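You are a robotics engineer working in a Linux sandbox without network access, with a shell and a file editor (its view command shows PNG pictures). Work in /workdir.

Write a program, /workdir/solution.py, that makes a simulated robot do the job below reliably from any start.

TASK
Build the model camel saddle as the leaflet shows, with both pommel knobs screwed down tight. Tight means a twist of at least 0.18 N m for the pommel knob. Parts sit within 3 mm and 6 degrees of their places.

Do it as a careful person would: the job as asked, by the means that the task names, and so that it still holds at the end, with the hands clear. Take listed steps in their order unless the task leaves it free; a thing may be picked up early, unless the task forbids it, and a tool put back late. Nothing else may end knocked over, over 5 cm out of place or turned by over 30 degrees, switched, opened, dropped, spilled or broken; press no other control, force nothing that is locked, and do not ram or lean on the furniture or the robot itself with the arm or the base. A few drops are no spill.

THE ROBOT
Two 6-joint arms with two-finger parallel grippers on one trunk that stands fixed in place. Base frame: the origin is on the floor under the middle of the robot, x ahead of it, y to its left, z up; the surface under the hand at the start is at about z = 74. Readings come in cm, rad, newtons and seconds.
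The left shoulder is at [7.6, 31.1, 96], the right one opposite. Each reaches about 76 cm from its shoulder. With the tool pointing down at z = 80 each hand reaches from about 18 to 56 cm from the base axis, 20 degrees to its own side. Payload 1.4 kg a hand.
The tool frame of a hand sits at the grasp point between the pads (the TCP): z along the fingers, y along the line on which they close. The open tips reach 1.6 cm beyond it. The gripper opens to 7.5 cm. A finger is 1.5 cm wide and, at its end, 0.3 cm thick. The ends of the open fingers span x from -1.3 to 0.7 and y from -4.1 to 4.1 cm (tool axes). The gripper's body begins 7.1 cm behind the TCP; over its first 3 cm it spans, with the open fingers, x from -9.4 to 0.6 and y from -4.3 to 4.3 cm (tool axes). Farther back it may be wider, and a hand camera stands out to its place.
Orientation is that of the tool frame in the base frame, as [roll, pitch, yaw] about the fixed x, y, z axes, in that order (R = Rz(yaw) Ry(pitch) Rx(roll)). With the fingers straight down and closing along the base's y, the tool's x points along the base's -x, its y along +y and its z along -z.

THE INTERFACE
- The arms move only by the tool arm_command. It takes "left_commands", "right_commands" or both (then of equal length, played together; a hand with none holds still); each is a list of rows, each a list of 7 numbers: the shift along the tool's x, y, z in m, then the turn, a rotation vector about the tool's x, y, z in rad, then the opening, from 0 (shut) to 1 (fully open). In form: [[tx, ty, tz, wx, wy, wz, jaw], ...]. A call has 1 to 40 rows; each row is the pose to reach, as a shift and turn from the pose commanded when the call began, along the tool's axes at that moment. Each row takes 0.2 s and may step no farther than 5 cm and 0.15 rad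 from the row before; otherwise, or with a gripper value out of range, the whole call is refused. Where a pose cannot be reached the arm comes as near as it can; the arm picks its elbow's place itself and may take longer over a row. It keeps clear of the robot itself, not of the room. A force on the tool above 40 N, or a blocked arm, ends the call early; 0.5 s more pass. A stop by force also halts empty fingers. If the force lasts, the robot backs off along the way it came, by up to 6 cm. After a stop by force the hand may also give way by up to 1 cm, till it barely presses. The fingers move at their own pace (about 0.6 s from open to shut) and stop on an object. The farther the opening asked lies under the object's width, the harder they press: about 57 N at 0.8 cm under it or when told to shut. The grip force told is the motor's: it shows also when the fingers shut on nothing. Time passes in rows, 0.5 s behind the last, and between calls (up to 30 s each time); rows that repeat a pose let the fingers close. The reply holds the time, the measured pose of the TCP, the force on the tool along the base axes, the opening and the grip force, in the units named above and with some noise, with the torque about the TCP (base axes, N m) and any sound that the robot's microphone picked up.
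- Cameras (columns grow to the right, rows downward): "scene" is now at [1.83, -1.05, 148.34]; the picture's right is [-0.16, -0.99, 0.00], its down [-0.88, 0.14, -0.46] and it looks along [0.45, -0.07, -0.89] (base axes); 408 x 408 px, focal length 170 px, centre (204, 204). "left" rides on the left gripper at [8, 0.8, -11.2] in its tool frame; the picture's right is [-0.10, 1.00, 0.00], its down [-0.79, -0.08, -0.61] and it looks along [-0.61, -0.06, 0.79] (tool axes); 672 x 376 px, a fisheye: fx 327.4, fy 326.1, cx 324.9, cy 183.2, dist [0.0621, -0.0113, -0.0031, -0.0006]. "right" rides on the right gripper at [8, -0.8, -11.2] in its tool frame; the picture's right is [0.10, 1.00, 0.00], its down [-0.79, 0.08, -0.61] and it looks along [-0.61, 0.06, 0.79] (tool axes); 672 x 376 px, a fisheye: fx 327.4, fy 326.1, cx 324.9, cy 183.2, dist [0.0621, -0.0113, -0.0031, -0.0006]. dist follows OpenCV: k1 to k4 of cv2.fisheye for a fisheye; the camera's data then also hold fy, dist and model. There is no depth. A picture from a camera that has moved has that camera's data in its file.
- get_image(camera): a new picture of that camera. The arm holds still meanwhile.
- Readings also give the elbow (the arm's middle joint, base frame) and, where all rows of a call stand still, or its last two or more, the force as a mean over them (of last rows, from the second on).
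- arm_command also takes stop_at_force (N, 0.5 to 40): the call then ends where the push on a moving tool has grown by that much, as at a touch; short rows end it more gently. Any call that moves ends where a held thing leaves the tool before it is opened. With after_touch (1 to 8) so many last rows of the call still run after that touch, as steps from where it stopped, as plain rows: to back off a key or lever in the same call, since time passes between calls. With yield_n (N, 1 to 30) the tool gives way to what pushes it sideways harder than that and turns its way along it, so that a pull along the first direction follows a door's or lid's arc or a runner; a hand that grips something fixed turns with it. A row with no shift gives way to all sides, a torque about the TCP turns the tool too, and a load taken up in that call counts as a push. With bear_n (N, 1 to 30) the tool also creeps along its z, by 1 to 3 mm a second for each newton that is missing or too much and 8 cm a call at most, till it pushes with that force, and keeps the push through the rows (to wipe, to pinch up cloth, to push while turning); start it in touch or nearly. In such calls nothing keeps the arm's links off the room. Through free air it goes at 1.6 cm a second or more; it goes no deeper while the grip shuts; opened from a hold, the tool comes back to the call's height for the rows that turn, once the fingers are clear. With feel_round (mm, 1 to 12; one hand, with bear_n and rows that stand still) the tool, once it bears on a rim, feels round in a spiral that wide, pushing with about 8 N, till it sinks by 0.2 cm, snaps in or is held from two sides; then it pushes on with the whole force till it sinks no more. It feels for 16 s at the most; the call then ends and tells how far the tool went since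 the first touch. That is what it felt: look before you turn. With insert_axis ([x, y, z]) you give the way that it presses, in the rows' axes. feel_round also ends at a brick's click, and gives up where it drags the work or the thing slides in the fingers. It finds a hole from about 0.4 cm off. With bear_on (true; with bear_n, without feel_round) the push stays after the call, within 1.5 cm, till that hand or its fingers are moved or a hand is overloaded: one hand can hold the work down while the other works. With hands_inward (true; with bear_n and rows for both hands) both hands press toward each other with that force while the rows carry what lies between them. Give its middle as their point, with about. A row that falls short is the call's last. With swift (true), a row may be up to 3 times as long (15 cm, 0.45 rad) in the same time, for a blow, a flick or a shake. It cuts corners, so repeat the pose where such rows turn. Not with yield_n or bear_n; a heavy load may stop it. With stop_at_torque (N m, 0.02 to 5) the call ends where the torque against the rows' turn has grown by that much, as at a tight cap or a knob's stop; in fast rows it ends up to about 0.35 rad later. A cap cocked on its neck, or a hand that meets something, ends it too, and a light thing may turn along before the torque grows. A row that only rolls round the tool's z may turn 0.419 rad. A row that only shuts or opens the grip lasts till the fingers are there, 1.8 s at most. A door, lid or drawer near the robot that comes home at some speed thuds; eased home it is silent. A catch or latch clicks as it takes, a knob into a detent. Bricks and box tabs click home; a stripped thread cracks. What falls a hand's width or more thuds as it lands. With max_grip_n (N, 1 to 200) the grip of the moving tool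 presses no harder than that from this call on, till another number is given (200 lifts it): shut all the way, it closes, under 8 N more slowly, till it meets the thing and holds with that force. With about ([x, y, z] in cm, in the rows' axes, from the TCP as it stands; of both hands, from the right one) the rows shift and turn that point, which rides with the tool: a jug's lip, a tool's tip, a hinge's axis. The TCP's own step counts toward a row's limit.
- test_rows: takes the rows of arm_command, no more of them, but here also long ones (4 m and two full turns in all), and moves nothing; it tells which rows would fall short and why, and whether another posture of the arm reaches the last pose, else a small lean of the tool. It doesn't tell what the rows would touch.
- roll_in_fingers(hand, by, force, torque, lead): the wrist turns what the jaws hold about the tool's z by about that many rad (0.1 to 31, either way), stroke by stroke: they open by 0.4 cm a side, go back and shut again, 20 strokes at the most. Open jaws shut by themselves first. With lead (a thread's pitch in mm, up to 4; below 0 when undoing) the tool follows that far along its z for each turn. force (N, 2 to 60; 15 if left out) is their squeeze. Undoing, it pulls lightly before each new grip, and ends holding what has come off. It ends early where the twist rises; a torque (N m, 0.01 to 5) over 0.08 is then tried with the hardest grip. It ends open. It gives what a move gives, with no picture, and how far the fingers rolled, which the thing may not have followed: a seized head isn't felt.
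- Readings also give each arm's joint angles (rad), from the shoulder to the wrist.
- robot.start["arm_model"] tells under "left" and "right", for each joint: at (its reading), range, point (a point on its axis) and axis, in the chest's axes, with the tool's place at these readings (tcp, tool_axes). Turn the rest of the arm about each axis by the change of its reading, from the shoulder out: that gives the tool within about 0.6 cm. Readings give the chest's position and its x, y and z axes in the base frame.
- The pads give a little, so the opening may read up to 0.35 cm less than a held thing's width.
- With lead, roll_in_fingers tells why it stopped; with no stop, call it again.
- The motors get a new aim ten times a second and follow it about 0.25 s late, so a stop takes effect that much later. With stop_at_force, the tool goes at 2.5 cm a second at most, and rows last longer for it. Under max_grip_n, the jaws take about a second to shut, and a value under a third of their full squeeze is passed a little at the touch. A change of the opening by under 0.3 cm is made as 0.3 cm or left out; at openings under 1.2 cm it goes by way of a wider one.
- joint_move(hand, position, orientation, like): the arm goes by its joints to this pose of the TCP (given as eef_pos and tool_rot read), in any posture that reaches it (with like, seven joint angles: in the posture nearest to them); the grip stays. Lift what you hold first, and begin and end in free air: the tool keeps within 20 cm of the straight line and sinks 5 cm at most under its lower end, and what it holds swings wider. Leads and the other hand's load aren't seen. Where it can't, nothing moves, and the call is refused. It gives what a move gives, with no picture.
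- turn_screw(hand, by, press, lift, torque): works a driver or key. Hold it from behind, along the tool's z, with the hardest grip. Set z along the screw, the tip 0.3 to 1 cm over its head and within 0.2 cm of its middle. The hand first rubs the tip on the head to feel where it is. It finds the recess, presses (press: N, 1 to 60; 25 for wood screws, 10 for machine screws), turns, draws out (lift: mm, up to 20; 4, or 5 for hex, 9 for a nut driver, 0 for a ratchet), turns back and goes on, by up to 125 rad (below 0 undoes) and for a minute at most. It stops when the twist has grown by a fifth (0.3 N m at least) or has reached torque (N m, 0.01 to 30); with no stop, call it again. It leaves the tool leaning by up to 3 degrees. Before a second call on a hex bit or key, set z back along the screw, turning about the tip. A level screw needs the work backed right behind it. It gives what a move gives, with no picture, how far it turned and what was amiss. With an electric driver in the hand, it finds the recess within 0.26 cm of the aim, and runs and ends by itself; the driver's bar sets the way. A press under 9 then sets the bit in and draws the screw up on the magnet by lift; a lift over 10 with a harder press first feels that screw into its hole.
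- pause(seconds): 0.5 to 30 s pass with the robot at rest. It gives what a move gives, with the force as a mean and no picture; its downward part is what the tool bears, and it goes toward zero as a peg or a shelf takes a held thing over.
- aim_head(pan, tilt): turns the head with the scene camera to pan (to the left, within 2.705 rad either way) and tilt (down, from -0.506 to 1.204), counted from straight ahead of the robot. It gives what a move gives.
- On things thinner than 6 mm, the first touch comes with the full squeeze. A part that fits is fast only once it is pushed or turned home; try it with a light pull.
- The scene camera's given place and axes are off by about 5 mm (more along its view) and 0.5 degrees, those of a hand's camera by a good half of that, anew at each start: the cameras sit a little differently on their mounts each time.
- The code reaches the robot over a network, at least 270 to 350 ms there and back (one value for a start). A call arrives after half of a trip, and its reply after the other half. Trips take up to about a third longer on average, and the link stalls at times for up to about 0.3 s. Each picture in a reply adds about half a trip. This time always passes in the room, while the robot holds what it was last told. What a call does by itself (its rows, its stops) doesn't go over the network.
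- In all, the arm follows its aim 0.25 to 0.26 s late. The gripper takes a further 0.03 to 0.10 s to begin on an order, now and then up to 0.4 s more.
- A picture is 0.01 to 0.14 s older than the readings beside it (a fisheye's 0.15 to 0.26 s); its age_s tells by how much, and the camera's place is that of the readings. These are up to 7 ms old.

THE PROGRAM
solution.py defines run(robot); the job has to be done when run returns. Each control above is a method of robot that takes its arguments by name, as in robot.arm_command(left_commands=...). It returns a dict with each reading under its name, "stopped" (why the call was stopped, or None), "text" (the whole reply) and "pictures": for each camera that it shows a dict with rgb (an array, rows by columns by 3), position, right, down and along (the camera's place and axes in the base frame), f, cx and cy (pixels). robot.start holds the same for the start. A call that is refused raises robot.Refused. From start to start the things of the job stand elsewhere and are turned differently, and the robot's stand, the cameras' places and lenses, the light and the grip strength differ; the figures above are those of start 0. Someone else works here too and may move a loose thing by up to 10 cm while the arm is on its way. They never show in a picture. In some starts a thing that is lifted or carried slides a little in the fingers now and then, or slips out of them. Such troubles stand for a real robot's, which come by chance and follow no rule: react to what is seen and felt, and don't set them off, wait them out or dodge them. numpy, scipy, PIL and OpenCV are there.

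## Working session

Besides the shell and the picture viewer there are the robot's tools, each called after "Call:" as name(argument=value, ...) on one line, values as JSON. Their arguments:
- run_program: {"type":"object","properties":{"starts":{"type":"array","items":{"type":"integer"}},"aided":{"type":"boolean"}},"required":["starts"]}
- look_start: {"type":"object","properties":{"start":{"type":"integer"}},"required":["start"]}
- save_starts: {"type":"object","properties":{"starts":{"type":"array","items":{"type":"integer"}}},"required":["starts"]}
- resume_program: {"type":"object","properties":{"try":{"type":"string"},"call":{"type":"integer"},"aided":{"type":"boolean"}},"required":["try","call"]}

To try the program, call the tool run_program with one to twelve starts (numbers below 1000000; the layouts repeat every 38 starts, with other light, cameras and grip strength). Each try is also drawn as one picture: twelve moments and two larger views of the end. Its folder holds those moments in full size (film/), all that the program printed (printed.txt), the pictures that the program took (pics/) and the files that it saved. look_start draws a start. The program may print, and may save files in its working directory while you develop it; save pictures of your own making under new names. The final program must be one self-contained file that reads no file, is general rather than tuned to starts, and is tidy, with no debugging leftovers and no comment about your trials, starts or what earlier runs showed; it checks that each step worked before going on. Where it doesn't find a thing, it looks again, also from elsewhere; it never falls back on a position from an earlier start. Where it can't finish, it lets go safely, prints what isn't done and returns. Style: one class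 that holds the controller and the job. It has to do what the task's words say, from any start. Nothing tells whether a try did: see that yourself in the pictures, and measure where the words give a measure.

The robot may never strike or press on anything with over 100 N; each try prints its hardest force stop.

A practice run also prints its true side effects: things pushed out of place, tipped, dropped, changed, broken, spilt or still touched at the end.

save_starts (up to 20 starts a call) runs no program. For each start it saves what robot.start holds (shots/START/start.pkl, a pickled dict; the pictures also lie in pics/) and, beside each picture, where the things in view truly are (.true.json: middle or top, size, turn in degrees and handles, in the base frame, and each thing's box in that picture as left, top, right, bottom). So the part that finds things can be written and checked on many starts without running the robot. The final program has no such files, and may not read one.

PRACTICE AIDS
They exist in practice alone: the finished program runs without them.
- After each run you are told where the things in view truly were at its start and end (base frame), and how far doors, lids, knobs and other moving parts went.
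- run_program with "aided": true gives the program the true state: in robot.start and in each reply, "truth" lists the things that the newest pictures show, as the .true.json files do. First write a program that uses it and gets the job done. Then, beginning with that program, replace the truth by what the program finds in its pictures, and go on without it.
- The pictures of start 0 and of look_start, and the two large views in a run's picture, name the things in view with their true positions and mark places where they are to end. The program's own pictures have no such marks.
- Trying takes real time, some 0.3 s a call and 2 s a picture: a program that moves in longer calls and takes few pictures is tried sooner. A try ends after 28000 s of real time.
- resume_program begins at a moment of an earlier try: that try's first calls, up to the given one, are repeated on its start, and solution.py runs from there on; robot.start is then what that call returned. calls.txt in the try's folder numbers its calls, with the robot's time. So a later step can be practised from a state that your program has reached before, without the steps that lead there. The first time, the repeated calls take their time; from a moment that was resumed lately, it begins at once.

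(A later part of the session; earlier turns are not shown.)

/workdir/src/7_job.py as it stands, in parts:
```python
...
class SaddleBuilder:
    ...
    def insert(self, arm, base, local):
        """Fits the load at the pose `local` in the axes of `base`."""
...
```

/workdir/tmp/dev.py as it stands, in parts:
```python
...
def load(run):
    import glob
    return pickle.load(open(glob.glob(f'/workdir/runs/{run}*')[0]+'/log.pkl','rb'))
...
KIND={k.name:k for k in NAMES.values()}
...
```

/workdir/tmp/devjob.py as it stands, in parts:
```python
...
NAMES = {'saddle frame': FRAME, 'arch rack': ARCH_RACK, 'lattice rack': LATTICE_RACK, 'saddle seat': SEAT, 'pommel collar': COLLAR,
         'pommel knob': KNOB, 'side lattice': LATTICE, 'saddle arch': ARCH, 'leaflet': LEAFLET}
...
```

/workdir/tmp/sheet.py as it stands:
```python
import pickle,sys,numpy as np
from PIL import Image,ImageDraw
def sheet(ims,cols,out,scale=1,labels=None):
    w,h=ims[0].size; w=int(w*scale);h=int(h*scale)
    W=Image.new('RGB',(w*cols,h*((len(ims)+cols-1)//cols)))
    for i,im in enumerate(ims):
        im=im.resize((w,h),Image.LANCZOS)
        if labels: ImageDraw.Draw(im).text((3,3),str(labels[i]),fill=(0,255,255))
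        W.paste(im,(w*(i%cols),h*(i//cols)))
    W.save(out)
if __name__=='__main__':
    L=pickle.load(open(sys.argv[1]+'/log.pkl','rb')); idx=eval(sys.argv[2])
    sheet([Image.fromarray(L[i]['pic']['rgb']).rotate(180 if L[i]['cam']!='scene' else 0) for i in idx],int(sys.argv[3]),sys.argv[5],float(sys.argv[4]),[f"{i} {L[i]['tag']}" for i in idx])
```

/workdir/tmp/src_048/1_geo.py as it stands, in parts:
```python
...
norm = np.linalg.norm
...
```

Call:
run_program(starts=[696,697,698,699,700,701,702,703,704,705,706,707])

```text
start 696: the program ran to its end; ended at 1967 s after 924 calls; force stops 0; side effects: none; picture: runs/049_start696/film.png
truly, at the start (base frame, cm): saddle frame middle [42.8, 18.1, 75.2], turned -178.0 degrees; saddle arch middle [49.7, 43.0, 83.3], turned -97.0 degrees; side lattice middle [38.5, -18.9, 78.7], turned -94.0 degrees; pommel collar middle [23.7, 20.3, 75.5], turned 2.0 degrees; saddle arch middle [49.0, 36.6, 83.3], turned -97.0 degrees; side lattice middle [44.5, -19.4, 78.7], turned -94.0 degrees; pommel collar middle [24.2, 27.2, 75.5], turned 151.0 degrees; saddle seat middle [48.0, 1.3, 75.3], turned -7.0 degrees; pommel knob middle [54.1, -15.4, 75.5], turned -95.0 degrees; pommel knob middle [64.6, -22.7, 75.5], turned -157.0 degrees; arch rack middle [49.4, 39.8, 75.3], turned -97.0 degrees; lattice rack middle [41.5, -19.1, 75.3], turned -94.0 degrees
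truly, at the end (base frame, cm): saddle frame middle [28.2, 3.3, 75.2], turned 88.0 degrees; saddle arch middle [28.0, -5.4, 83.2], turned 88.0 degrees; side lattice middle [34.2, 3.1, 78.6], turned -92.0 degrees; pommel collar middle [28.4, 12.1, 88.9], turned -138.0 degrees; saddle arch middle [28.4, 12.1, 83.2], turned -92.0 degrees; side lattice middle [22.2, 3.4, 78.6], turned -92.0 degrees; pommel collar middle [27.9, -5.4, 88.9], turned 172.0 degrees; saddle seat middle [28.2, 3.4, 87.5], turned 88.0 degrees; pommel knob middle [28.0, -5.4, 91.9], turned 142.0 degrees; pommel knob middle [28.4, 12.1, 91.9], turned -9.0 degrees; arch rack middle [49.4, 39.8, 75.3], turned -97.0 degrees
The saddle is built and both knobs are tight.

start 697: the program ran to its end; ended at 921 s after 495 calls; force stops 0; side effects: none; picture: runs/049_start697/film.png
truly, at the start (base frame, cm): saddle frame middle [36.5, -0.5, 75.2], turned -44.0 degrees; saddle arch middle [29.4, 37.7, 83.3], turned -43.0 degrees; side lattice middle [67.5, -6.0, 78.7], turned -26.0 degrees; pommel collar middle [41.4, 27.5, 75.5], turned 174.0 degrees; saddle arch middle [34.1, 33.3, 83.3], turned -43.0 degrees; side lattice middle [70.1, -0.6, 78.7], turned -26.0 degrees; pommel collar middle [38.8, 21.7, 75.5], turned -32.0 degrees; saddle seat middle [60.0, -14.4, 75.3], turned -44.0 degrees; pommel knob middle [42.4, -18.0, 75.5], turned 111.0 degrees; pommel knob middle [50.2, 15.3, 75.5], turned -165.0 degrees; arch rack middle [31.8, 35.5, 75.3], turned -43.0 degrees; leaflet middle [61.6, 39.5, 87.3], turned -49.0 degrees
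truly, at the end (base frame, cm): saddle frame middle [33.2, 2.6, 75.2], turned -59.0 degrees; saddle arch middle [37.8, -4.9, 83.2], turned -59.0 degrees; side lattice middle [28.1, -0.6, 78.6], turned -59.0 degrees; pommel collar middle [17.3, 18.1, 75.2], turned 18.0 degrees; saddle arch middle [28.6, 10.1, 83.2], turned -59.0 degrees; side lattice middle [38.4, 5.7, 78.6], turned -59.0 degrees; pommel collar middle [38.8, 21.7, 75.5], turned -32.0 degrees; saddle seat middle [33.2, 2.6, 87.6], turned 122.0 degrees; pommel knob middle [42.4, -18.0, 75.5], turned 111.0 degrees; pommel knob middle [50.2, 15.3, 75.5], turned -165.0 degrees; clay pot middle [34.6, 72.8, 78.6], turned -45.0 degrees; arch rack middle [32.1, 35.5, 75.3], turned -43.0 degrees
trouble: the collar does not go in
trouble: the arm was stopped: a pose is out of reach
trouble: the collar is not where it was
trouble: not found: collar
trouble: the collar is not where it was
trouble: no arm can bring the collar
trouble: no arm can bring the collar
trouble: no arm can bring the collar
trouble: no arm can bring the collar
not done: fit the collar, fit the collar, fit the knob, fit the knob

start 698: the program ran to its end; ended at 2112 s after 1081 calls; force stops 0; side effects: none; picture: runs/049_start698/film.png
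truly, at the start (base frame, cm): saddle frame middle [41.3, 14.8, 75.2], turned -106.0 degrees; saddle arch middle [35.5, 41.8, 83.3], turned -81.0 degrees; side lattice middle [33.7, -12.1, 78.7], turned -103.0 degrees; pommel collar middle [48.5, 38.2, 75.5], turned 128.0 degrees; saddle arch middle [36.5, 35.5, 83.3], turned -81.0 degrees; side lattice middle [39.5, -13.4, 78.7], turned -103.0 degrees; pommel collar middle [24.9, 21.3, 75.5], turned -16.0 degrees; saddle seat middle [21.1, 2.5, 75.3], turned -86.0 degrees; pommel knob middle [39.0, -29.7, 75.5], turned 85.0 degrees; pommel knob middle [65.9, -15.1, 75.5], turned -20.0 degrees; lattice rack middle [36.6, -12.7, 75.3], turned -103.0 degrees; arch rack middle [36.0, 38.6, 75.3], turned -81.0 degrees; leaflet middle [67.7, 22.6, 87.3], turned -92.0 degrees
truly, at the end (base frame, cm): saddle frame middle [40.1, 14.9, 75.2], turned -111.0 degrees; saddle arch middle [43.2, 23.1, 83.2], turned -111.0 degrees; side lattice middle [45.8, 12.7, 78.6], turned -111.0 degrees; pommel collar middle [43.2, 23.1, 88.9], turned 21.0 degrees; saddle arch middle [36.9, 6.7, 83.2], turned -111.0 degrees; side lattice middle [34.5, 17.0, 78.6], turned -111.0 degrees; pommel collar middle [36.9, 6.7, 88.9], turned 118.0 degrees; saddle seat middle [40.1, 14.9, 87.5], turned -111.0 degrees; pommel knob middle [36.9, 6.7, 91.9], turned 100.0 degrees; pommel knob middle [43.2, 23.1, 91.9], turned 173.0 degrees; arch rack middle [36.0, 38.7, 75.3], turned -81.0 degrees
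The saddle is built and both knobs are tight.

start 699: the program ran to its end; ended at 2011 s after 934 calls; force stops 0; side effects: none; picture: runs/049_start699/film.png
truly, at the start (base frame, cm): saddle frame middle [35.0, 9.3, 75.2], turned 8.0 degrees; saddle arch middle [37.0, 33.1, 83.3], turned -71.0 degrees; side lattice middle [43.1, -16.2, 78.7], turned -97.0 degrees; pommel collar middle [53.3, 23.4, 75.5], turned -122.0 degrees; saddle arch middle [39.2, 27.1, 83.3], turned -71.0 degrees; side lattice middle [49.0, -16.9, 78.7], turned -97.0 degrees; pommel collar middle [20.7, 26.5, 75.5], turned -32.0 degrees; saddle seat middle [35.5, -21.2, 75.3], turned -88.0 degrees; pommel knob middle [29.5, -38.6, 75.5], turned 16.0 degrees; pommel knob middle [22.7, -3.7, 75.5], turned 176.0 degrees; arch rack middle [38.1, 30.1, 75.3], turned -71.0 degrees; lattice rack middle [46.0, -16.5, 75.3], turned -97.0 degrees; leaflet middle [70.6, 4.9, 87.3], turned -90.0 degrees
truly, at the end (base frame, cm): saddle frame middle [35.2, 7.7, 75.2], turned 32.0 degrees; saddle arch middle [42.7, 12.4, 83.1], turned 32.0 degrees; side lattice middle [38.5, 2.7, 78.6], turned -147.0 degrees; pommel collar middle [27.8, 3.0, 88.9], turned 137.0 degrees; saddle arch middle [27.8, 3.0, 83.2], turned -148.0 degrees; side lattice middle [32.0, 12.8, 78.6], turned -148.0 degrees; pommel collar middle [42.7, 12.4, 88.9], turned -176.0 degrees; saddle seat middle [35.3, 7.7, 87.5], turned -148.0 degrees; pommel knob middle [27.8, 3.0, 91.9], turned -173.0 degrees; pommel knob middle [42.7, 12.4, 91.9], turned -79.0 degrees; arch rack middle [38.1, 30.1, 75.3], turned -71.0 degrees
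trouble: the hand's goal is blocked or out of reach
The saddle is built and both knobs are tight.

start 700: the program ran to its end; ended at 1751 s after 847 calls; force stops 0; side effects: none; picture: runs/049_start700/film.png
truly, at the start (base frame, cm): saddle frame middle [40.1, 10.2, 75.2], turned -10.0 degrees; saddle arch middle [44.9, 41.5, 83.3], turned -74.0 degrees; side lattice middle [47.1, -17.2, 78.7], turned -87.0 degrees; pommel collar middle [31.9, 45.3, 75.5], turned -70.0 degrees; saddle arch middle [46.6, 35.3, 83.3], turned -74.0 degrees; side lattice middle [53.1, -16.9, 78.7], turned -87.0 degrees; pommel collar middle [51.1, 25.4, 75.5], turned -160.0 degrees; saddle seat middle [33.3, -24.1, 75.3], turned 127.0 degrees; pommel knob middle [56.2, -31.2, 75.5], turned 27.0 degrees; pommel knob middle [40.8, -3.3, 75.5], turned -166.0 degrees; arch rack middle [45.8, 38.4, 75.3], turned -74.0 degrees; leaflet middle [69.4, 4.2, 87.3], turned -97.0 degrees; lattice rack middle [50.1, -17.1, 75.3], turned -87.0 degrees
truly, at the end (base frame, cm): saddle frame middle [31.1, 8.6, 75.2], turned -107.0 degrees; saddle arch middle [33.7, 17.1, 83.2], turned -107.0 degrees; side lattice middle [25.4, 10.4, 78.6], turned -107.0 degrees; pommel collar middle [33.7, 17.0, 88.9], turned 161.0 degrees; saddle arch middle [28.6, 0.2, 83.2], turned -107.0 degrees; side lattice middle [36.9, 6.8, 78.6], turned -107.0 degrees; pommel collar middle [28.6, 0.2, 88.9], turned 64.0 degrees; saddle seat middle [31.2, 8.6, 87.5], turned -107.0 degrees; pommel knob middle [28.6, 0.2, 91.9], turned 90.0 degrees; pommel knob middle [33.7, 17.1, 91.9], turned -110.0 degrees; arch rack middle [45.8, 38.4, 75.3], turned -74.0 degrees
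The saddle is built and both knobs are tight.

start 701: the program ran to its end; ended at 2037 s after 987 calls; force stops 0; side effects: none; picture: runs/049_start701/film.png
truly, at the start (base frame, cm): saddle frame middle [38.9, 14.1, 75.2], turned 27.0 degrees; saddle arch middle [45.0, 43.2, 83.3], turned -96.0 degrees; side lattice middle [48.0, -9.5, 78.7], turned -90.0 degrees; pommel collar middle [30.8, 43.1, 75.5], turned 110.0 degrees; saddle arch middle [44.3, 36.9, 83.3], turned -96.0 degrees; side lattice middle [54.0, -9.5, 78.7], turned -90.0 degrees; pommel collar middle [22.1, 45.3, 75.5], turned 69.0 degrees; saddle seat middle [29.3, -16.2, 75.3], turned -102.0 degrees; pommel knob middle [39.7, -7.4, 75.5], turned 160.0 degrees; pommel knob middle [59.8, -10.6, 75.5], turned 153.0 degrees; arch rack middle [44.6, 40.1, 75.3], turned -96.0 degrees; lattice rack middle [51.0, -9.5, 75.3], turned -90.0 degrees
truly, at the end (base frame, cm): saddle frame middle [28.2, 14.8, 75.2], turned -94.0 degrees; saddle arch middle [28.9, 23.5, 83.2], turned 85.0 degrees; side lattice middle [22.3, 15.3, 78.6], turned -94.0 degrees; pommel collar middle [27.6, 6.1, 88.9], turned 16.0 degrees; saddle arch middle [27.6, 6.1, 83.2], turned 86.0 degrees; side lattice middle [34.3, 14.4, 78.6], turned -94.0 degrees; pommel collar middle [28.9, 23.5, 88.9], turned -71.0 degrees; saddle seat middle [28.2, 14.8, 87.5], turned -95.0 degrees; pommel knob middle [27.6, 6.1, 91.9], turned 164.0 degrees; pommel knob middle [28.9, 23.5, 91.9], turned -27.0 degrees; arch rack middle [44.6, 40.1, 75.3], turned -96.0 degrees
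trouble: the hand's goal is blocked or out of reach
The saddle is built and both knobs are tight.

start 702: the program ran to its end; ended at 1906 s after 912 calls; force stops 0; side effects: none; picture: runs/049_start702/film.png
truly, at the start (base frame, cm): saddle frame middle [52.8, 10.2, 75.2], turned -86.0 degrees; saddle arch middle [51.3, 41.1, 83.3], turned -67.0 degrees; side lattice middle [50.2, -14.0, 78.7], turned -95.0 degrees; pommel collar middle [38.4, 13.5, 75.5], turned -71.0 degrees; saddle arch middle [53.8, 35.2, 83.3], turned -67.0 degrees; side lattice middle [56.2, -14.5, 78.7], turned -95.0 degrees; pommel collar middle [28.0, 20.9, 75.5], turned -19.0 degrees; saddle seat middle [34.4, -17.9, 75.3], turned -117.0 degrees; pommel knob middle [67.8, 3.0, 75.5], turned 45.0 degrees; pommel knob middle [55.4, -26.7, 75.5], turned 177.0 degrees; arch rack middle [52.6, 38.1, 75.3], turned -67.0 degrees; lattice rack middle [53.2, -14.2, 75.3], turned -95.0 degrees
truly, at the end (base frame, cm): saddle frame middle [31.5, -3.2, 75.2], turned -90.0 degrees; saddle arch middle [31.5, 5.6, 83.1], turned -91.0 degrees; side lattice middle [25.5, -3.2, 78.6], turned -90.0 degrees; pommel collar middle [31.4, -12.0, 88.9], turned -114.0 degrees; saddle arch middle [31.4, -12.0, 83.1], turned -90.0 degrees; side lattice middle [37.5, -3.3, 78.6], turned -91.0 degrees; pommel collar middle [31.5, 5.5, 88.9], turned -88.0 degrees; saddle seat middle [31.5, -3.2, 87.5], turned -91.0 degrees; pommel knob middle [31.5, 5.6, 91.9], turned 125.0 degrees; pommel knob middle [31.4, -12.0, 91.9], turned 35.0 degrees
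The saddle is built and both knobs are tight.

start 703: the program ran to its end; ended at 2069 s after 1019 calls; force stops 0; side effects: none; picture: runs/049_start703/film.png
truly, at the start (base frame, cm): saddle frame middle [42.0, 5.7, 75.2], turned -97.0 degrees; saddle arch middle [37.7, 35.5, 83.3], turned -87.0 degrees; side lattice middle [44.8, -22.8, 78.7], turned -61.0 degrees; pommel collar middle [19.7, 6.4, 75.5], turned 169.0 degrees; saddle arch middle [38.0, 29.1, 83.3], turned -87.0 degrees; side lattice middle [50.0, -19.9, 78.7], turned -61.0 degrees; pommel collar middle [22.5, 32.0, 75.5], turned 53.0 degrees; saddle seat middle [30.3, -20.4, 75.3], turned -113.0 degrees; pommel knob middle [42.1, -41.6, 75.5], turned 22.0 degrees; pommel knob middle [60.3, -36.7, 75.5], turned -142.0 degrees; arch rack middle [37.9, 32.3, 75.3], turned -87.0 degrees; lattice rack middle [47.4, -21.4, 75.3], turned -61.0 degrees; leaflet middle [68.5, 11.3, 87.3], turned -83.0 degrees
truly, at the end (base frame, cm): saddle frame middle [31.0, 8.4, 75.2], turned -89.0 degrees; saddle arch middle [30.8, 17.2, 83.2], turned 91.0 degrees; side lattice middle [25.0, 8.3, 78.6], turned 91.0 degrees; pommel collar middle [30.8, 17.1, 88.9], turned 75.0 degrees; saddle arch middle [31.1, -0.3, 83.1], turned -89.0 degrees; side lattice middle [37.0, 8.5, 78.6], turned 91.0 degrees; pommel collar middle [31.0, -0.3, 88.9], turned 116.0 degrees; saddle seat middle [30.9, 8.4, 87.5], turned -90.0 degrees; pommel knob middle [31.1, -0.3, 91.9], turned -163.0 degrees; pommel knob middle [30.8, 17.2, 91.9], turned -24.0 degrees; arch rack middle [37.8, 32.4, 75.3], turned -87.0 degrees
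The saddle is built and both knobs are tight.

start 704: the program ran to its end; ended at 1933 s after 939 calls; force stops 0; side effects: none; picture: runs/049_start704/film.png
truly, at the start (base frame, cm): saddle frame middle [44.2, 11.9, 75.2], turned -90.0 degrees; saddle arch middle [49.7, 41.7, 83.3], turned -63.0 degrees; side lattice middle [47.9, -14.9, 78.7], turned -85.0 degrees; pommel collar middle [38.3, 27.6, 75.5], turned 115.0 degrees; saddle arch middle [52.6, 35.9, 83.3], turned -63.0 degrees; side lattice middle [53.9, -14.4, 78.7], turned -85.0 degrees; pommel collar middle [28.3, 10.4, 75.5], turned 50.0 degrees; saddle seat middle [27.9, -9.5, 75.3], turned -98.0 degrees; pommel knob middle [56.3, -31.2, 75.5], turned 159.0 degrees; pommel knob middle [58.1, -2.8, 75.5], turned 39.0 degrees; arch rack middle [51.2, 38.8, 75.3], turned -63.0 degrees; lattice rack middle [50.9, -14.7, 75.3], turned -85.0 degrees
truly, at the end (base frame, cm): saddle frame middle [30.8, -8.9, 75.2], turned -90.0 degrees; saddle arch middle [30.9, -0.2, 83.2], turned -90.0 degrees; side lattice middle [24.8, -8.9, 78.6], turned -91.0 degrees; pommel collar middle [30.9, -0.2, 88.9], turned 26.0 degrees; saddle arch middle [30.8, -17.8, 83.1], turned -91.0 degrees; side lattice middle [36.8, -9.0, 78.6], turned 90.0 degrees; pommel collar middle [30.8, -17.7, 88.9], turned 74.0 degrees; saddle seat middle [30.8, -8.9, 87.5], turned -91.0 degrees; pommel knob middle [30.9, -0.2, 91.9], turned -141.0 degrees; pommel knob middle [30.8, -17.8, 91.9], turned 145.0 degrees
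The saddle is built and both knobs are tight.

start 705: the program ran to its end; ended at 1910 s after 929 calls; force stops 0; side effects: none; picture: runs/049_start705/film.png
truly, at the start (base frame, cm): saddle frame middle [42.1, 20.3, 75.2], turned 155.0 degrees; saddle arch middle [37.1, 50.8, 83.3], turned -82.0 degrees; side lattice middle [48.7, -5.5, 78.7], turned -99.0 degrees; pommel collar middle [22.0, 27.6, 75.5], turned 42.0 degrees; saddle arch middle [38.0, 44.5, 83.3], turned -82.0 degrees; side lattice middle [54.6, -6.5, 78.7], turned -99.0 degrees; pommel collar middle [22.1, 9.4, 75.5], turned 80.0 degrees; saddle seat middle [36.4, -9.7, 75.3], turned -98.0 degrees; pommel knob middle [46.6, -20.3, 75.5], turned -126.0 degrees; pommel knob middle [55.8, -27.7, 75.5], turned -174.0 degrees; arch rack middle [37.6, 47.7, 75.3], turned -82.0 degrees; leaflet middle [69.0, 25.5, 87.3], turned -88.0 degrees
truly, at the end (base frame, cm): saddle frame middle [36.2, 21.2, 75.2], turned -135.0 degrees; saddle arch middle [42.4, 27.4, 83.2], turned -135.0 degrees; side lattice middle [40.4, 16.9, 78.6], turned -135.0 degrees; pommel collar middle [42.3, 27.4, 88.9], turned 42.0 degrees; saddle arch middle [30.0, 14.9, 83.1], turned -135.0 degrees; side lattice middle [31.9, 25.4, 78.6], turned -135.0 degrees; pommel collar middle [30.0, 14.9, 88.9], turned -10.0 degrees; saddle seat middle [36.2, 21.1, 87.5], turned 45.0 degrees; pommel knob middle [42.4, 27.4, 91.9], turned 35.0 degrees; pommel knob middle [30.0, 14.9, 91.9], turned -122.0 degrees; arch rack middle [37.6, 47.7, 75.3], turned -82.0 degrees
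The saddle is built and both knobs are tight.

start 706: the program ran to its end; ended at 1880 s after 920 calls; force stops 0; side effects: none; picture: runs/049_start706/film.png
truly, at the start (base frame, cm): saddle frame middle [42.8, 5.2, 75.2], turned 175.0 degrees; saddle arch middle [34.8, 30.9, 83.3], turned -58.0 degrees; side lattice middle [54.6, -13.0, 78.7], turned -92.0 degrees; pommel collar middle [54.7, 22.7, 75.5], turned 11.0 degrees; saddle arch middle [38.2, 25.4, 83.3], turned -58.0 degrees; side lattice middle [60.6, -13.3, 78.7], turned -92.0 degrees; pommel collar middle [41.2, 46.7, 75.5], turned -20.0 degrees; saddle seat middle [40.3, -19.2, 75.3], turned 42.0 degrees; pommel knob middle [25.4, -20.3, 75.5], turned 36.0 degrees; pommel knob middle [65.0, -36.7, 75.5], turned 7.0 degrees; arch rack middle [36.5, 28.2, 75.3], turned -58.0 degrees
truly, at the end (base frame, cm): saddle frame middle [28.9, 0.6, 75.2], turned 87.0 degrees; saddle arch middle [28.5, -8.2, 83.2], turned -93.0 degrees; side lattice middle [22.9, 0.9, 78.6], turned -93.0 degrees; pommel collar middle [28.5, -8.2, 88.9], turned -59.0 degrees; saddle arch middle [29.4, 9.3, 83.2], turned -94.0 degrees; side lattice middle [34.9, 0.3, 78.6], turned -93.0 degrees; pommel collar middle [29.3, 9.4, 88.9], turned -141.0 degrees; saddle seat middle [28.9, 0.6, 87.5], turned 88.0 degrees; pommel knob middle [28.5, -8.2, 91.9], turned 154.0 degrees; pommel knob middle [29.4, 9.3, 91.9], turned -172.0 degrees; arch rack middle [36.5, 28.2, 75.3], turned -58.0 degrees
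The saddle is built and both knobs are tight.

start 707: the program ran to its end; ended at 1958 s after 919 calls; force stops 0; side effects: none; picture: runs/049_start707/film.png
truly, at the start (base frame, cm): saddle frame middle [40.0, 8.2, 75.2], turned -147.0 degrees; saddle arch middle [44.0, 33.2, 83.3], turned -90.0 degrees; side lattice middle [46.9, -17.8, 78.7], turned -92.0 degrees; pommel collar middle [19.3, 19.4, 75.5], turned 53.0 degrees; saddle arch middle [44.0, 26.8, 83.3], turned -90.0 degrees; side lattice middle [52.9, -18.0, 78.7], turned -92.0 degrees; saddle seat middle [30.2, -22.8, 75.3], turned -124.0 degrees; pommel knob middle [48.9, -31.3, 75.5], turned -126.0 degrees; pommel knob middle [61.0, -24.2, 75.5], turned -80.0 degrees; arch rack middle [44.0, 30.0, 75.3], turned -90.0 degrees; leaflet middle [68.0, 14.4, 87.3], turned -86.0 degrees; lattice rack middle [49.9, -17.9, 75.3], turned -92.0 degrees
truly, at the end (base frame, cm): saddle frame middle [28.8, 2.6, 75.2], turned 89.0 degrees; saddle arch middle [28.7, -6.2, 83.2], turned 89.0 degrees; side lattice middle [22.8, 2.6, 78.6], turned -91.0 degrees; pommel collar middle [28.8, 11.4, 88.9], turned -38.0 degrees; saddle arch middle [28.8, 11.4, 83.2], turned -91.0 degrees; side lattice middle [34.7, 2.5, 78.6], turned 89.0 degrees; pommel collar middle [28.6, -6.2, 88.9], turned -61.0 degrees; saddle seat middle [28.8, 2.7, 87.5], turned -91.0 degrees; pommel knob middle [28.7, -6.2, 91.9], turned 19.0 degrees; pommel knob middle [28.8, 11.4, 91.9], turned 92.0 degrees
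trouble: the frame is not where it was
The saddle is built and both knobs are tight.
```

View /workdir/runs/049_start697/film.png

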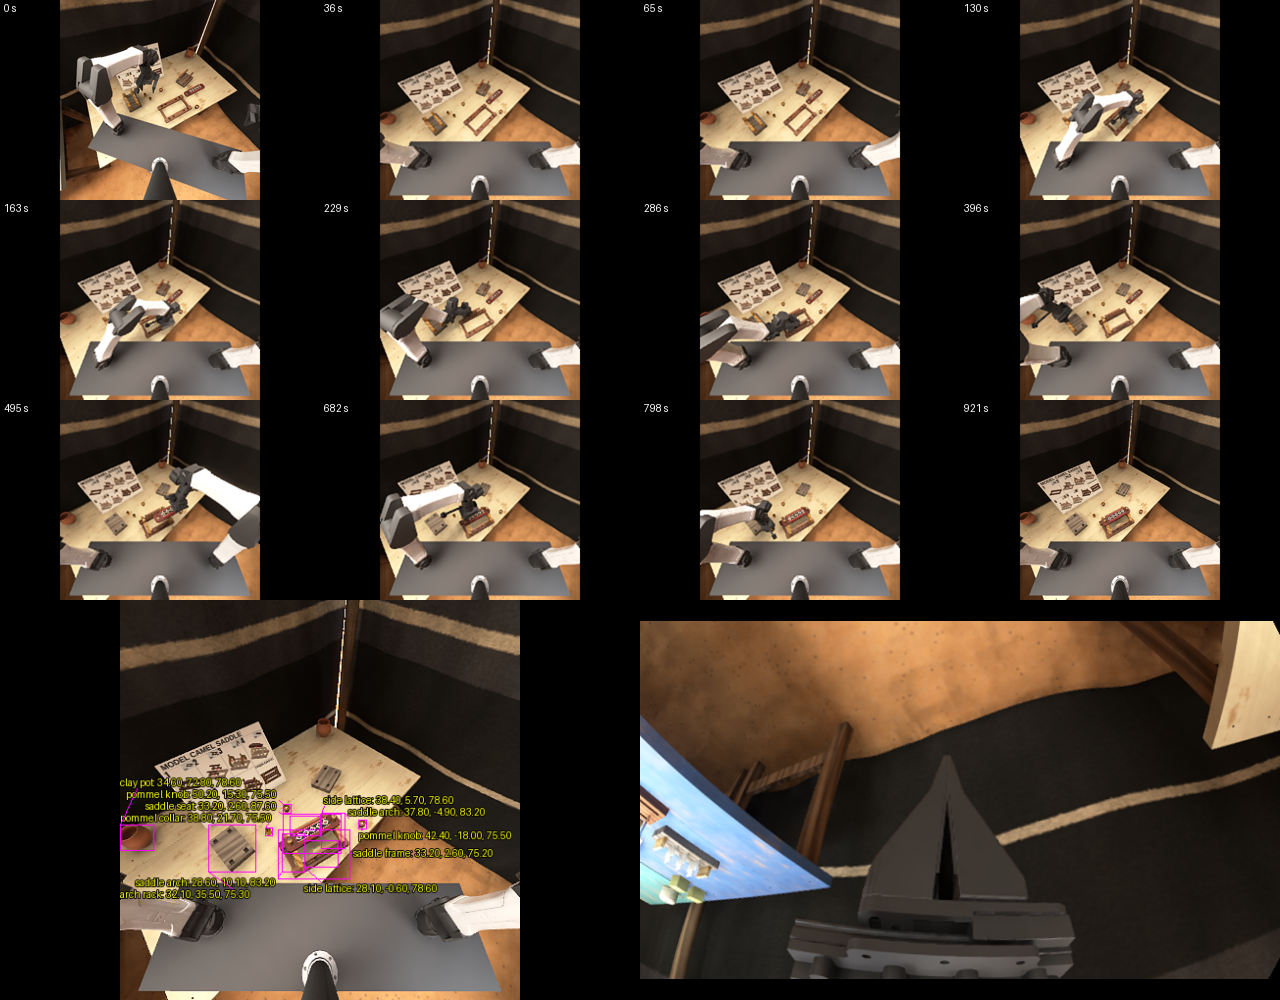

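```bash
cd /workdir; ls runs/049_start697; sed -n 20,60p tmp/dev.py; sed -n '290,420p' runs/049_start697/calls.txt | cut -c1-110 | awk 'NR%1==0' | head -20
```

```text
calls.txt
film
film.png
pics
printed.txt
solution.py
    if crop:
        a=np.vstack(allp)
        if len(a):
            c=(a.min(0)+a.max(0))/2*scale; im=im.crop((int(c[0]-crop[0]/2),int(c[1]-crop[1]/2),int(c[0]-crop[0]/2)+crop[0],int(c[1]-crop[1]/2)+crop[1]))
    return im.rotate(180) if view.bend is not None else im
def truthT(t): return pose([t['centre'][0],t['centre'][1],t['foot_top_z'][0]],rz(rad(t['yaw'])))
def toolT(rd,h): return pose(rd[h+'_eef_pos'],Rotation.from_euler('xyz',rd[h+'_tool_rot']).as_matrix())
def zoom(view,u0,v0,w,h,scale):
    # crop of the raw (unrotated) picture with a pixel grid
    im=cv2.resize(view.rgb[v0:v0+h,u0:u0+w],None,fx=scale,fy=scale,interpolation=cv2.INTER_CUBIC)
    im=(255*(im/255.)**.7).astype(np.uint8)
    for u in range((u0//20+1)*20,u0+w,20):
        x=int((u-u0+.5)*scale);cv2.line(im,(x,0),(x,8),(0,255,255));cv2.putText(im,str(u),(x-12,20),0,.4,(0,255,255))
        for v in range((v0//20+1)*20,v0+h,20): cv2.circle(im,(x,int((v-v0+.5)*scale)),1,(0,255,255),-1)
    for v in range((v0//20+1)*20,v0+h,20):
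        y=int((v-v0+.5)*scale);cv2.line(im,(0,y),(8,y),(0,255,255));cv2.putText(im,str(v),(10,y+4),0,.4,(0,255,255))
    return Image.fromarray(im)
def crude_blind(v,h):
    pts=np.array([[0,0],[560,0],[572,90],[520,170],[442,242],[428,242],[436,80],[356,80],[356,50],[278,50],[278,226],[260,228],[148,86],[215,30],[215,0]])
    if h=='left': pts=np.array([[150,0],[117,86],[150,150],[257,244],[270,244],[256,92],[345,84],[345,46],[422,46],[424,230],[438,230],[558,88],[490,20],[490,0]])
    else: pts=pts[1:]
    m=np.zeros((376,672),np.uint8);cv2.fillPoly(m,[np.int32([671,375]-pts)],1)
    v.blind=cv2.dilate(m,np.ones((7,7),np.uint8))>0
def rectify(v,T,xs,ys,ppc=40):
    # picture on the plane z=0 of T
    X,Y=np.meshgrid(np.arange(xs[0],xs[1],1/ppc),np.arange(ys[1],ys[0],-1/ppc))
    px=project(v,apply(inv(v.T)@T,np.dstack([X,Y,0*X]))).astype(np.float32)
    im=cv2.remap(v.rgb,px,None,cv2.INTER_CUBIC);im=(255*(im/255.)**.65).astype(np.uint8)
    for x in range(int(np.ceil(xs[0])),int(xs[1])+1):
        cv2.putText(im,str(x),(int((x-xs[0])*ppc)-4,12),0,.4,(0,255,255))
        for y in range(int(np.ceil(ys[0])),int(ys[1])+1): cv2.circle(im,(int((x-xs[0])*ppc),int((ys[1]-y)*ppc)),1,(0,255,255),-1)
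    for y in range(int(np.ceil(ys[0])),int(ys[1])+1): cv2.putText(im,str(y),(2,int((ys[1]-y)*ppc)+4),0,.4,(0,255,255))
    return Image.fromarray(im)
KIND_DEV=1
exec(open('/workdir/tmp/devjob.py').read())
KIND={k.name:k for k in NAMES.values()}
def pics(folder):
    """picture log entries with views (stated camera pose)"""
    L=pickle.load(open(folder+'/log.pkl','rb'));P=[e for e in L if e['what']=='pic']
    files=[f for f in sorted(glob.glob(folder+'/pics/*.png'),key=lambda f:int(f.split('/')[-1].split('_')[0])) if not f.split('/')[-1].startswith('000')]
    assert len(files)>=len(P),(len(files),len(P))
290 556.0 s get_image
291 558.1 s arm_command
292 558.5 s get_image
293 560.3 s arm_command
294 562.9 s arm_command
295 563.3 s get_image
296 568.4 s arm_command
297 568.8 s get_image
298 571.3 s arm_command
299 571.7 s get_image
300 574.6 s arm_command
301 575.0 s get_image
302 577.5 s arm_command
303 577.8 s get_image
304 580.4 s arm_command
305 580.7 s get_image
306 583.4 s arm_command
307 583.7 s get_image
308 586.8 s arm_command
309 587.2 s get_image
```

```bash
cd /workdir && sed -n 60,80p tmp/dev.py; ls runs/049_start697/pics | grep png | sort -n | sed -n '125,240p' | tr '\n' ' '; cat tmp/sheet.py; cat runs/049_start697/pics/$(ls runs/049_start697/pics | grep json | sort -n | sed -n 150p)
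```

```text
    assert len(files)>=len(P),(len(files),len(P))
    for e,f in zip(P,files[len(files)-len(P):]): e['file']=f;assert e['cam'] in f
    return L,P
def viewof(f):
    return make_view({**json.load(open(f[:-3]+'json')),'rgb':np.array(Image.open(f).convert('RGB'))})
def alltruth(P):
    out=[]
    for e in P:
        for t in e['truth'] or []:
            if t['name'] in NAMES and not any(o['name']==t['name'] and norm(np.subtract(o['centre'],t['centre']))<1 for o in out): out.append(t)
    return out
def state_at(L,n,what=None):
    return [e for e in L if e['n']==n and 'things' in e and (what is None or e['what']==what)][-1]
def shot(folder,n,scale=1.5,raw=False,gamma=.7,box=None):
    """overlay of the believed state after the picture of call n"""
    L,P=CACHE.setdefault(folder,None) or CACHE.__setitem__(folder,pics(folder)) or CACHE[folder]
    e=[p for p in P if p['n']<=n][-1];v=viewof(e['file']);s=state_at(L,e['n'])
    if e['cam']!='scene':
        A=s['arms'][e['cam']=='right'];v.T=s['cam'] if not isinstance(s['cam'],str) else v.T;v.blind=hidden_by_hand(v,A['mount'],A['width'])
    v.rgb=(255*(v.rgb/255.)**gamma).astype(np.uint8)
    im=overlay(v,[] if raw else [(KIND[t['kind']].form,t['T']) for t in s['things']],scale)
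342_left.png 344_left.png 347_left.png 349_left.png 351_left.png 353_left.png 355_left.png 357_left.png 359_left.png 361_left.png 363_left.png 367_left.png 369_left.png 371_left.png 373_left.png 375_left.png 378_left.png 380_left.png 382_left.png 384_left.png 387_left.png 390_left.png 392_left.png 395_left.png 397_left.png 399_left.png 401_left.png 403_left.png 408_left.png 410_left.png 412_left.png 415_left.png 418_left.png 420_left.png 422_left.png 424_left.png 427_left.png 429_left.png 431_left.png 433_left.png 436_left.png 438_left.png 440_left.png 443_left.png 447_left.png 449_left.png 451_left.png 453_left.png 456_left.png 458_left.png 460_left.png 462_left.png 466_left.png 469_left.png 471_left.png 473_left.png 476_left.png 483_left.png 493_left.png 502_left.png 506_left.png 508_left.png 511_left.png 517_right.png 523_left.png 525_left.png 528_left.png 530_left.png 537_left.png 540_left.png import pickle,sys,numpy as np
from PIL import Image,ImageDraw
def sheet(ims,cols,out,scale=1,labels=None):
    w,h=ims[0].size; w=int(w*scale);h=int(h*scale)
    W=Image.new('RGB',(w*cols,h*((len(ims)+cols-1)//cols)))
    for i,im in enumerate(ims):
        im=im.resize((w,h),Image.LANCZOS)
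        if labels: ImageDraw.Draw(im).text((3,3),str(labels[i]),fill=(0,255,255))
        W.paste(im,(w*(i%cols),h*(i//cols)))
    W.save(out)
if __name__=='__main__':
    L=pickle.load(open(sys.argv[1]+'/log.pkl','rb')); idx=eval(sys.argv[2])
    sheet([Image.fromarray(L[i]['pic']['rgb']).rotate(180 if L[i]['cam']!='scene' else 0) for i in idx],int(sys.argv[3]),sys.argv[5],float(sys.argv[4]),[f"{i} {L[i]['tag']}" for i in idx])
{"position": [27.11, 18.19, 105.73], "right": [0.9282, 0.3718, 0.0082], "down": [0.3011, -0.7642, 0.5703], "along": [0.2183, -0.527, -0.8214], "f": 327.4, "cx": 324.9, "cy": 183.2, "fy": 326.1, "dist": [0.0621, -0.0113, -0.0031, -0.0006], "model": "fisheye", "age_s": 0.241}
```

```bash
cd /workdir && cat > tmp/raw.py <<'EOF'
import sys,glob,numpy as np
from PIL import Image
sys.path.insert(0,'/workdir/tmp')
from sheet import sheet
d='/workdir/runs/'+sys.argv[1];a,b,st=map(int,sys.argv[2:5]);cols=int(sys.argv[5]);sc=float(sys.argv[6]);box=eval(sys.argv[7]) if len(sys.argv)>7 else None
F=sorted((int(f.split('/')[-1].split('_')[0]),f) for f in glob.glob(d+'/pics/*.png'))
F=[x for x in F if a<=x[0]<=b and 'scene' not in x[1]][::st]
ims=[Image.fromarray((255*(np.array(Image.open(f).convert('RGB'))/255.)**.7).astype(np.uint8)).rotate(180) for _,f in F]
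if box: ims=[i.crop(box) for i in ims]
sheet(ims,cols,'/workdir/tmp/raw.png',sc,[n for n,_ in F])
EOF
python3 tmp/raw.py 049_start697 322 400 1 6 0.8 "(180,60,500,340)"
```

```text
(no output)
```

View /workdir/tmp/raw.png

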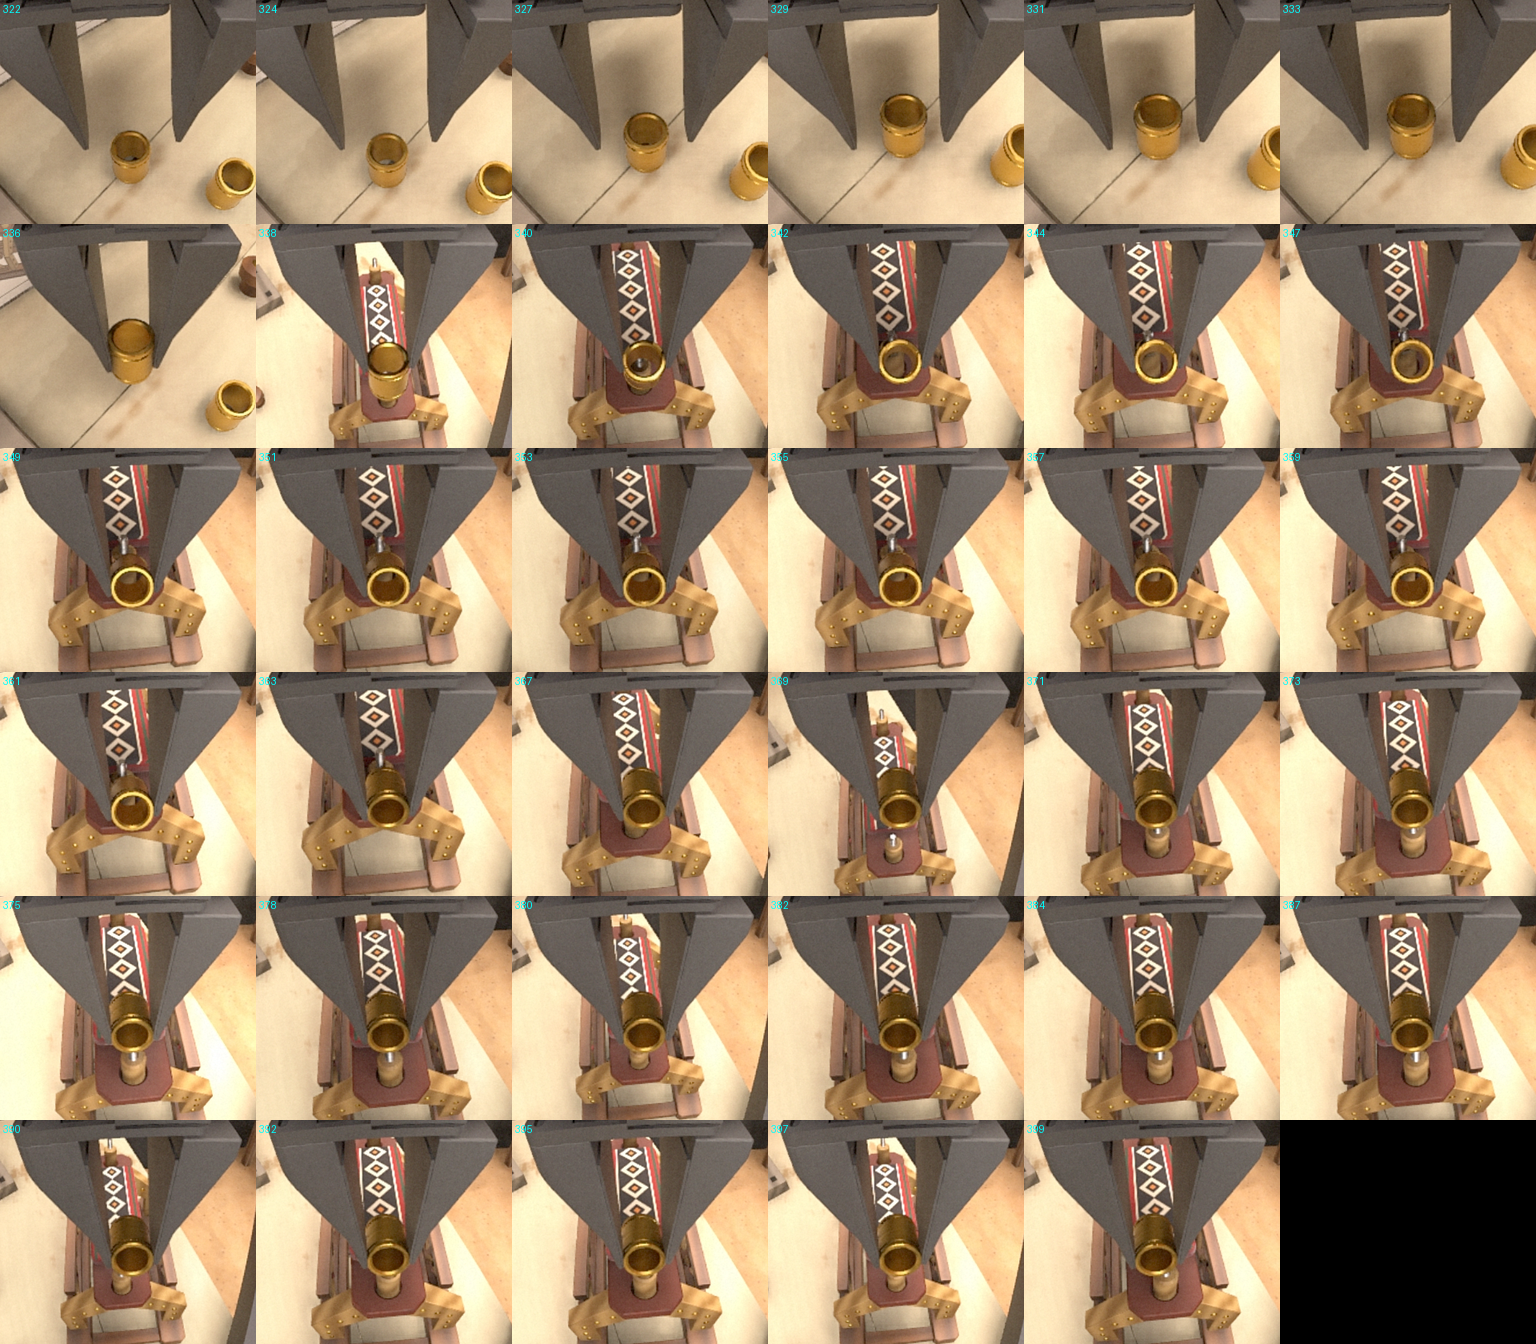

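```bash
cd /workdir && cat > tmp/tilt.py <<'EOF'
exec(open('tmp/dev.py').read())
tot=0
for d in sorted(glob.glob('runs/02[7-9]_*')+glob.glob('runs/03[0-9]_*')+glob.glob('runs/04[0-8]_*')):
    try: L=pickle.load(open(d+'/log.pkl','rb'))
    except Exception: continue
    out=[];tr=None;last=None
    for e in L:
        if e['what']=='pic': tr=e['truth']
        if e['what']=='hold' and tr:
            a=next((a for a in e['arms'] if a['load'] is not None),None)
            if not a: continue
            t=e['things'][a['load']];k=KIND[t['kind']]
            if not k.round or a['width']<k.width-.6: continue
            c=[x for x in tr if NAMES.get(x['name']) is k]
            if not c: continue
            x=min(c,key=lambda x:norm(np.array(x['centre'])-t['T'][:3,3]))
            if norm(np.array(x['centre'])-t['T'][:3,3])>4: continue
            tot+= a['load']!=last; last=a['load']
            sl=norm((a['hold']-a.get('gripped',a['taken']))[:3,3])
            if x['tilt']>4.5 or sl>.4: out.append(f"{e['n']}{k.name[0]}:t{x['tilt']:.0f}s{sl:.1f}")
    if out: print(d[5:],' '.join(out[:9]))
print(tot)
EOF
python3 tmp/tilt.py
```

```text
030_start455 654k:t5s0.0
031_start456 685k:t0s0.4 688k:t1s0.4 690k:t1s0.4 692k:t0s0.4 694k:t0s0.4 696k:t0s0.4 698k:t0s0.4
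032_start456 193c:t0s0.6
033_start499 386c:t1s1.2 388c:t2s1.2 390c:t1s1.2 392c:t1s1.2 394c:t1s1.2 396c:t1s1.2 404c:t1s1.2 406c:t1s1.2
033_start502 381c:t0s0.5 383c:t0s0.5 385c:t0s0.5 387c:t0s0.5
033_start509 357c:t2s0.4 359c:t1s0.4 361c:t1s0.4 363c:t1s0.4 365c:t0s0.4 367c:t0s0.4 369c:t0s0.4 371c:t1s0.4
034_start456 89k:t73s0.0 91k:t73s0.0 114k:t73s0.1 144c:t90s0.1
035_start467 56k:t180s0.0 60k:t90s0.0 98k:t90s0.1 124k:t180s0.0 127k:t90s0.1 149k:t90s0.1 195c:t92s0.1 216c:t90s0.0 220c:t177s0.0
036_start535 289c:t0s1.4 292c:t0s1.4 294c:t1s1.4 296c:t1s1.3 298c:t1s1.4 300c:t1s1.4 302c:t1s1.4 304c:t1s1.4 306c:t1s1.4
036_start553 394c:t0s0.5 397c:t1s0.4
036_start557 626c:t90s0.1 758c:t180s1.7 761c:t180s1.8 763c:t180s1.7 765c:t180s1.7 767c:t179s1.7 769c:t179s1.7 771c:t179s1.7 773c:t179s1.7
036_start561 274c:t1s1.7 277c:t1s1.8 279c:t2s1.8 281c:t1s1.8 283c:t1s1.8 285c:t2s1.8 287c:t2s1.8 289c:t1s1.8 291c:t1s1.7
036_start565 335c:t1s0.4
038_start509 337c:t0s0.5 340c:t1s0.5 342c:t1s0.5 344c:t1s0.5 346c:t0s0.5 348c:t0s0.5 350c:t1s0.5 352c:t1s0.5 354c:t2s0.5
038_start616 340c:t0s0.4
039_start620 683k:t4s0.5
039_start623 313c:t0s0.4 316c:t1s0.4 320c:t0s0.4 322c:t0s0.4 324c:t0s0.4 326c:t0s0.4
039_start625 379c:t0s0.4 381c:t0s0.4
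039_start626 436c:t91s0.1 439c:t179s0.8 463c:t180s0.0 466c:t180s0.0 468c:t180s0.0 470c:t180s0.0 472c:t179s0.0 474c:t180s0.0 476c:t180s0.0
040_start632 56c:t0s0.4
040_start635 294c:t0s0.5 296c:t0s0.5 298c:t0s0.5 300c:t0s0.5 306c:t0s0.5 308c:t0s0.5
040_start638 56c:t0s0.4 58c:t0s0.4
040_start665 71c:t2s0.5 685k:t0s0.4 689k:t0s0.4 691k:t0s0.4
048_start685 703k:t1s1.8 706k:t2s1.8 708k:t1s1.8 710k:t1s1.8 712k:t1s1.8 714k:t1s1.8 716k:t1s1.8
048_start691 362c:t0s0.6 441k:t90s0.2 443k:t72s0.2 479k:t72s0.0
425
```

```bash
cd /workdir && python3 tmp/raw.py 049_start697 333 344 1 3 2.6 "(250,150,440,300)"; cp tmp/raw.png tmp/raw1.png; python3 tmp/raw.py 049_start697 466 545 1 5 0.45; sed -n '425,495p' runs/049_start697/calls.txt | awk '{printf "%s:%s:%s ",$1,$2,$4}'
```

```text
425:762.8:arm_command 426:763.1:get_image 427:765.6:arm_command 428:767.6:arm_command 429:767.9:get_image 430:770.0:pause 431:772.5:arm_command 432:775.0:arm_command 433:777.4:arm_command 434:782.6:arm_command 435:784.0:arm_command 436:784.4:get_image 437:786.8:arm_command 438:789.0:arm_command 439:790.9:pause 440:793.3:arm_command 441:795.7:arm_command 442:798.2:arm_command 443:800.6:arm_command 444:802.8:arm_command 445:803.2:get_image 446:805.6:arm_command 447:807.5:arm_command 448:809.4:arm_command 449:812.2:arm_command 450:813.7:arm_command 451:816.0:arm_command 452:817.8:arm_command 453:819.6:arm_command 454:819.9:get_image 455:822.3:arm_command 456:827.3:arm_command 457:828.9:arm_command 458:829.3:get_image 459:831.7:pause 460:832.0:get_image 461:834.1:arm_command 462:837.7:arm_command 463:838.0:get_image 464:843.4:arm_command 465:845.2:arm_command 466:850.2:arm_command 467:853.8:arm_command 468:854.2:get_image 469:859.7:arm_command 470:863.6:arm_command 471:865.0:arm_command 472:870.0:arm_command 473:871.3:arm_command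 474:871.6:get_image 475:874.1:pause 476:874.5:get_image 477:878.7:arm_command 478:883.5:arm_command 479:883.9:get_image 480:886.6:arm_command 481:887.1:get_image 482:889.3:pause 483:891.8:arm_command 484:894.2:arm_command 485:896.7:arm_command 486:899.1:arm_command 487:899.5:get_image 488:901.6:arm_command 489:905.3:arm_command 490:905.6:get_image 491:908.7:pause 492:911.1:pause 493:913.6:pause 494:916.1:pause 495:920.8:arm_command 
```

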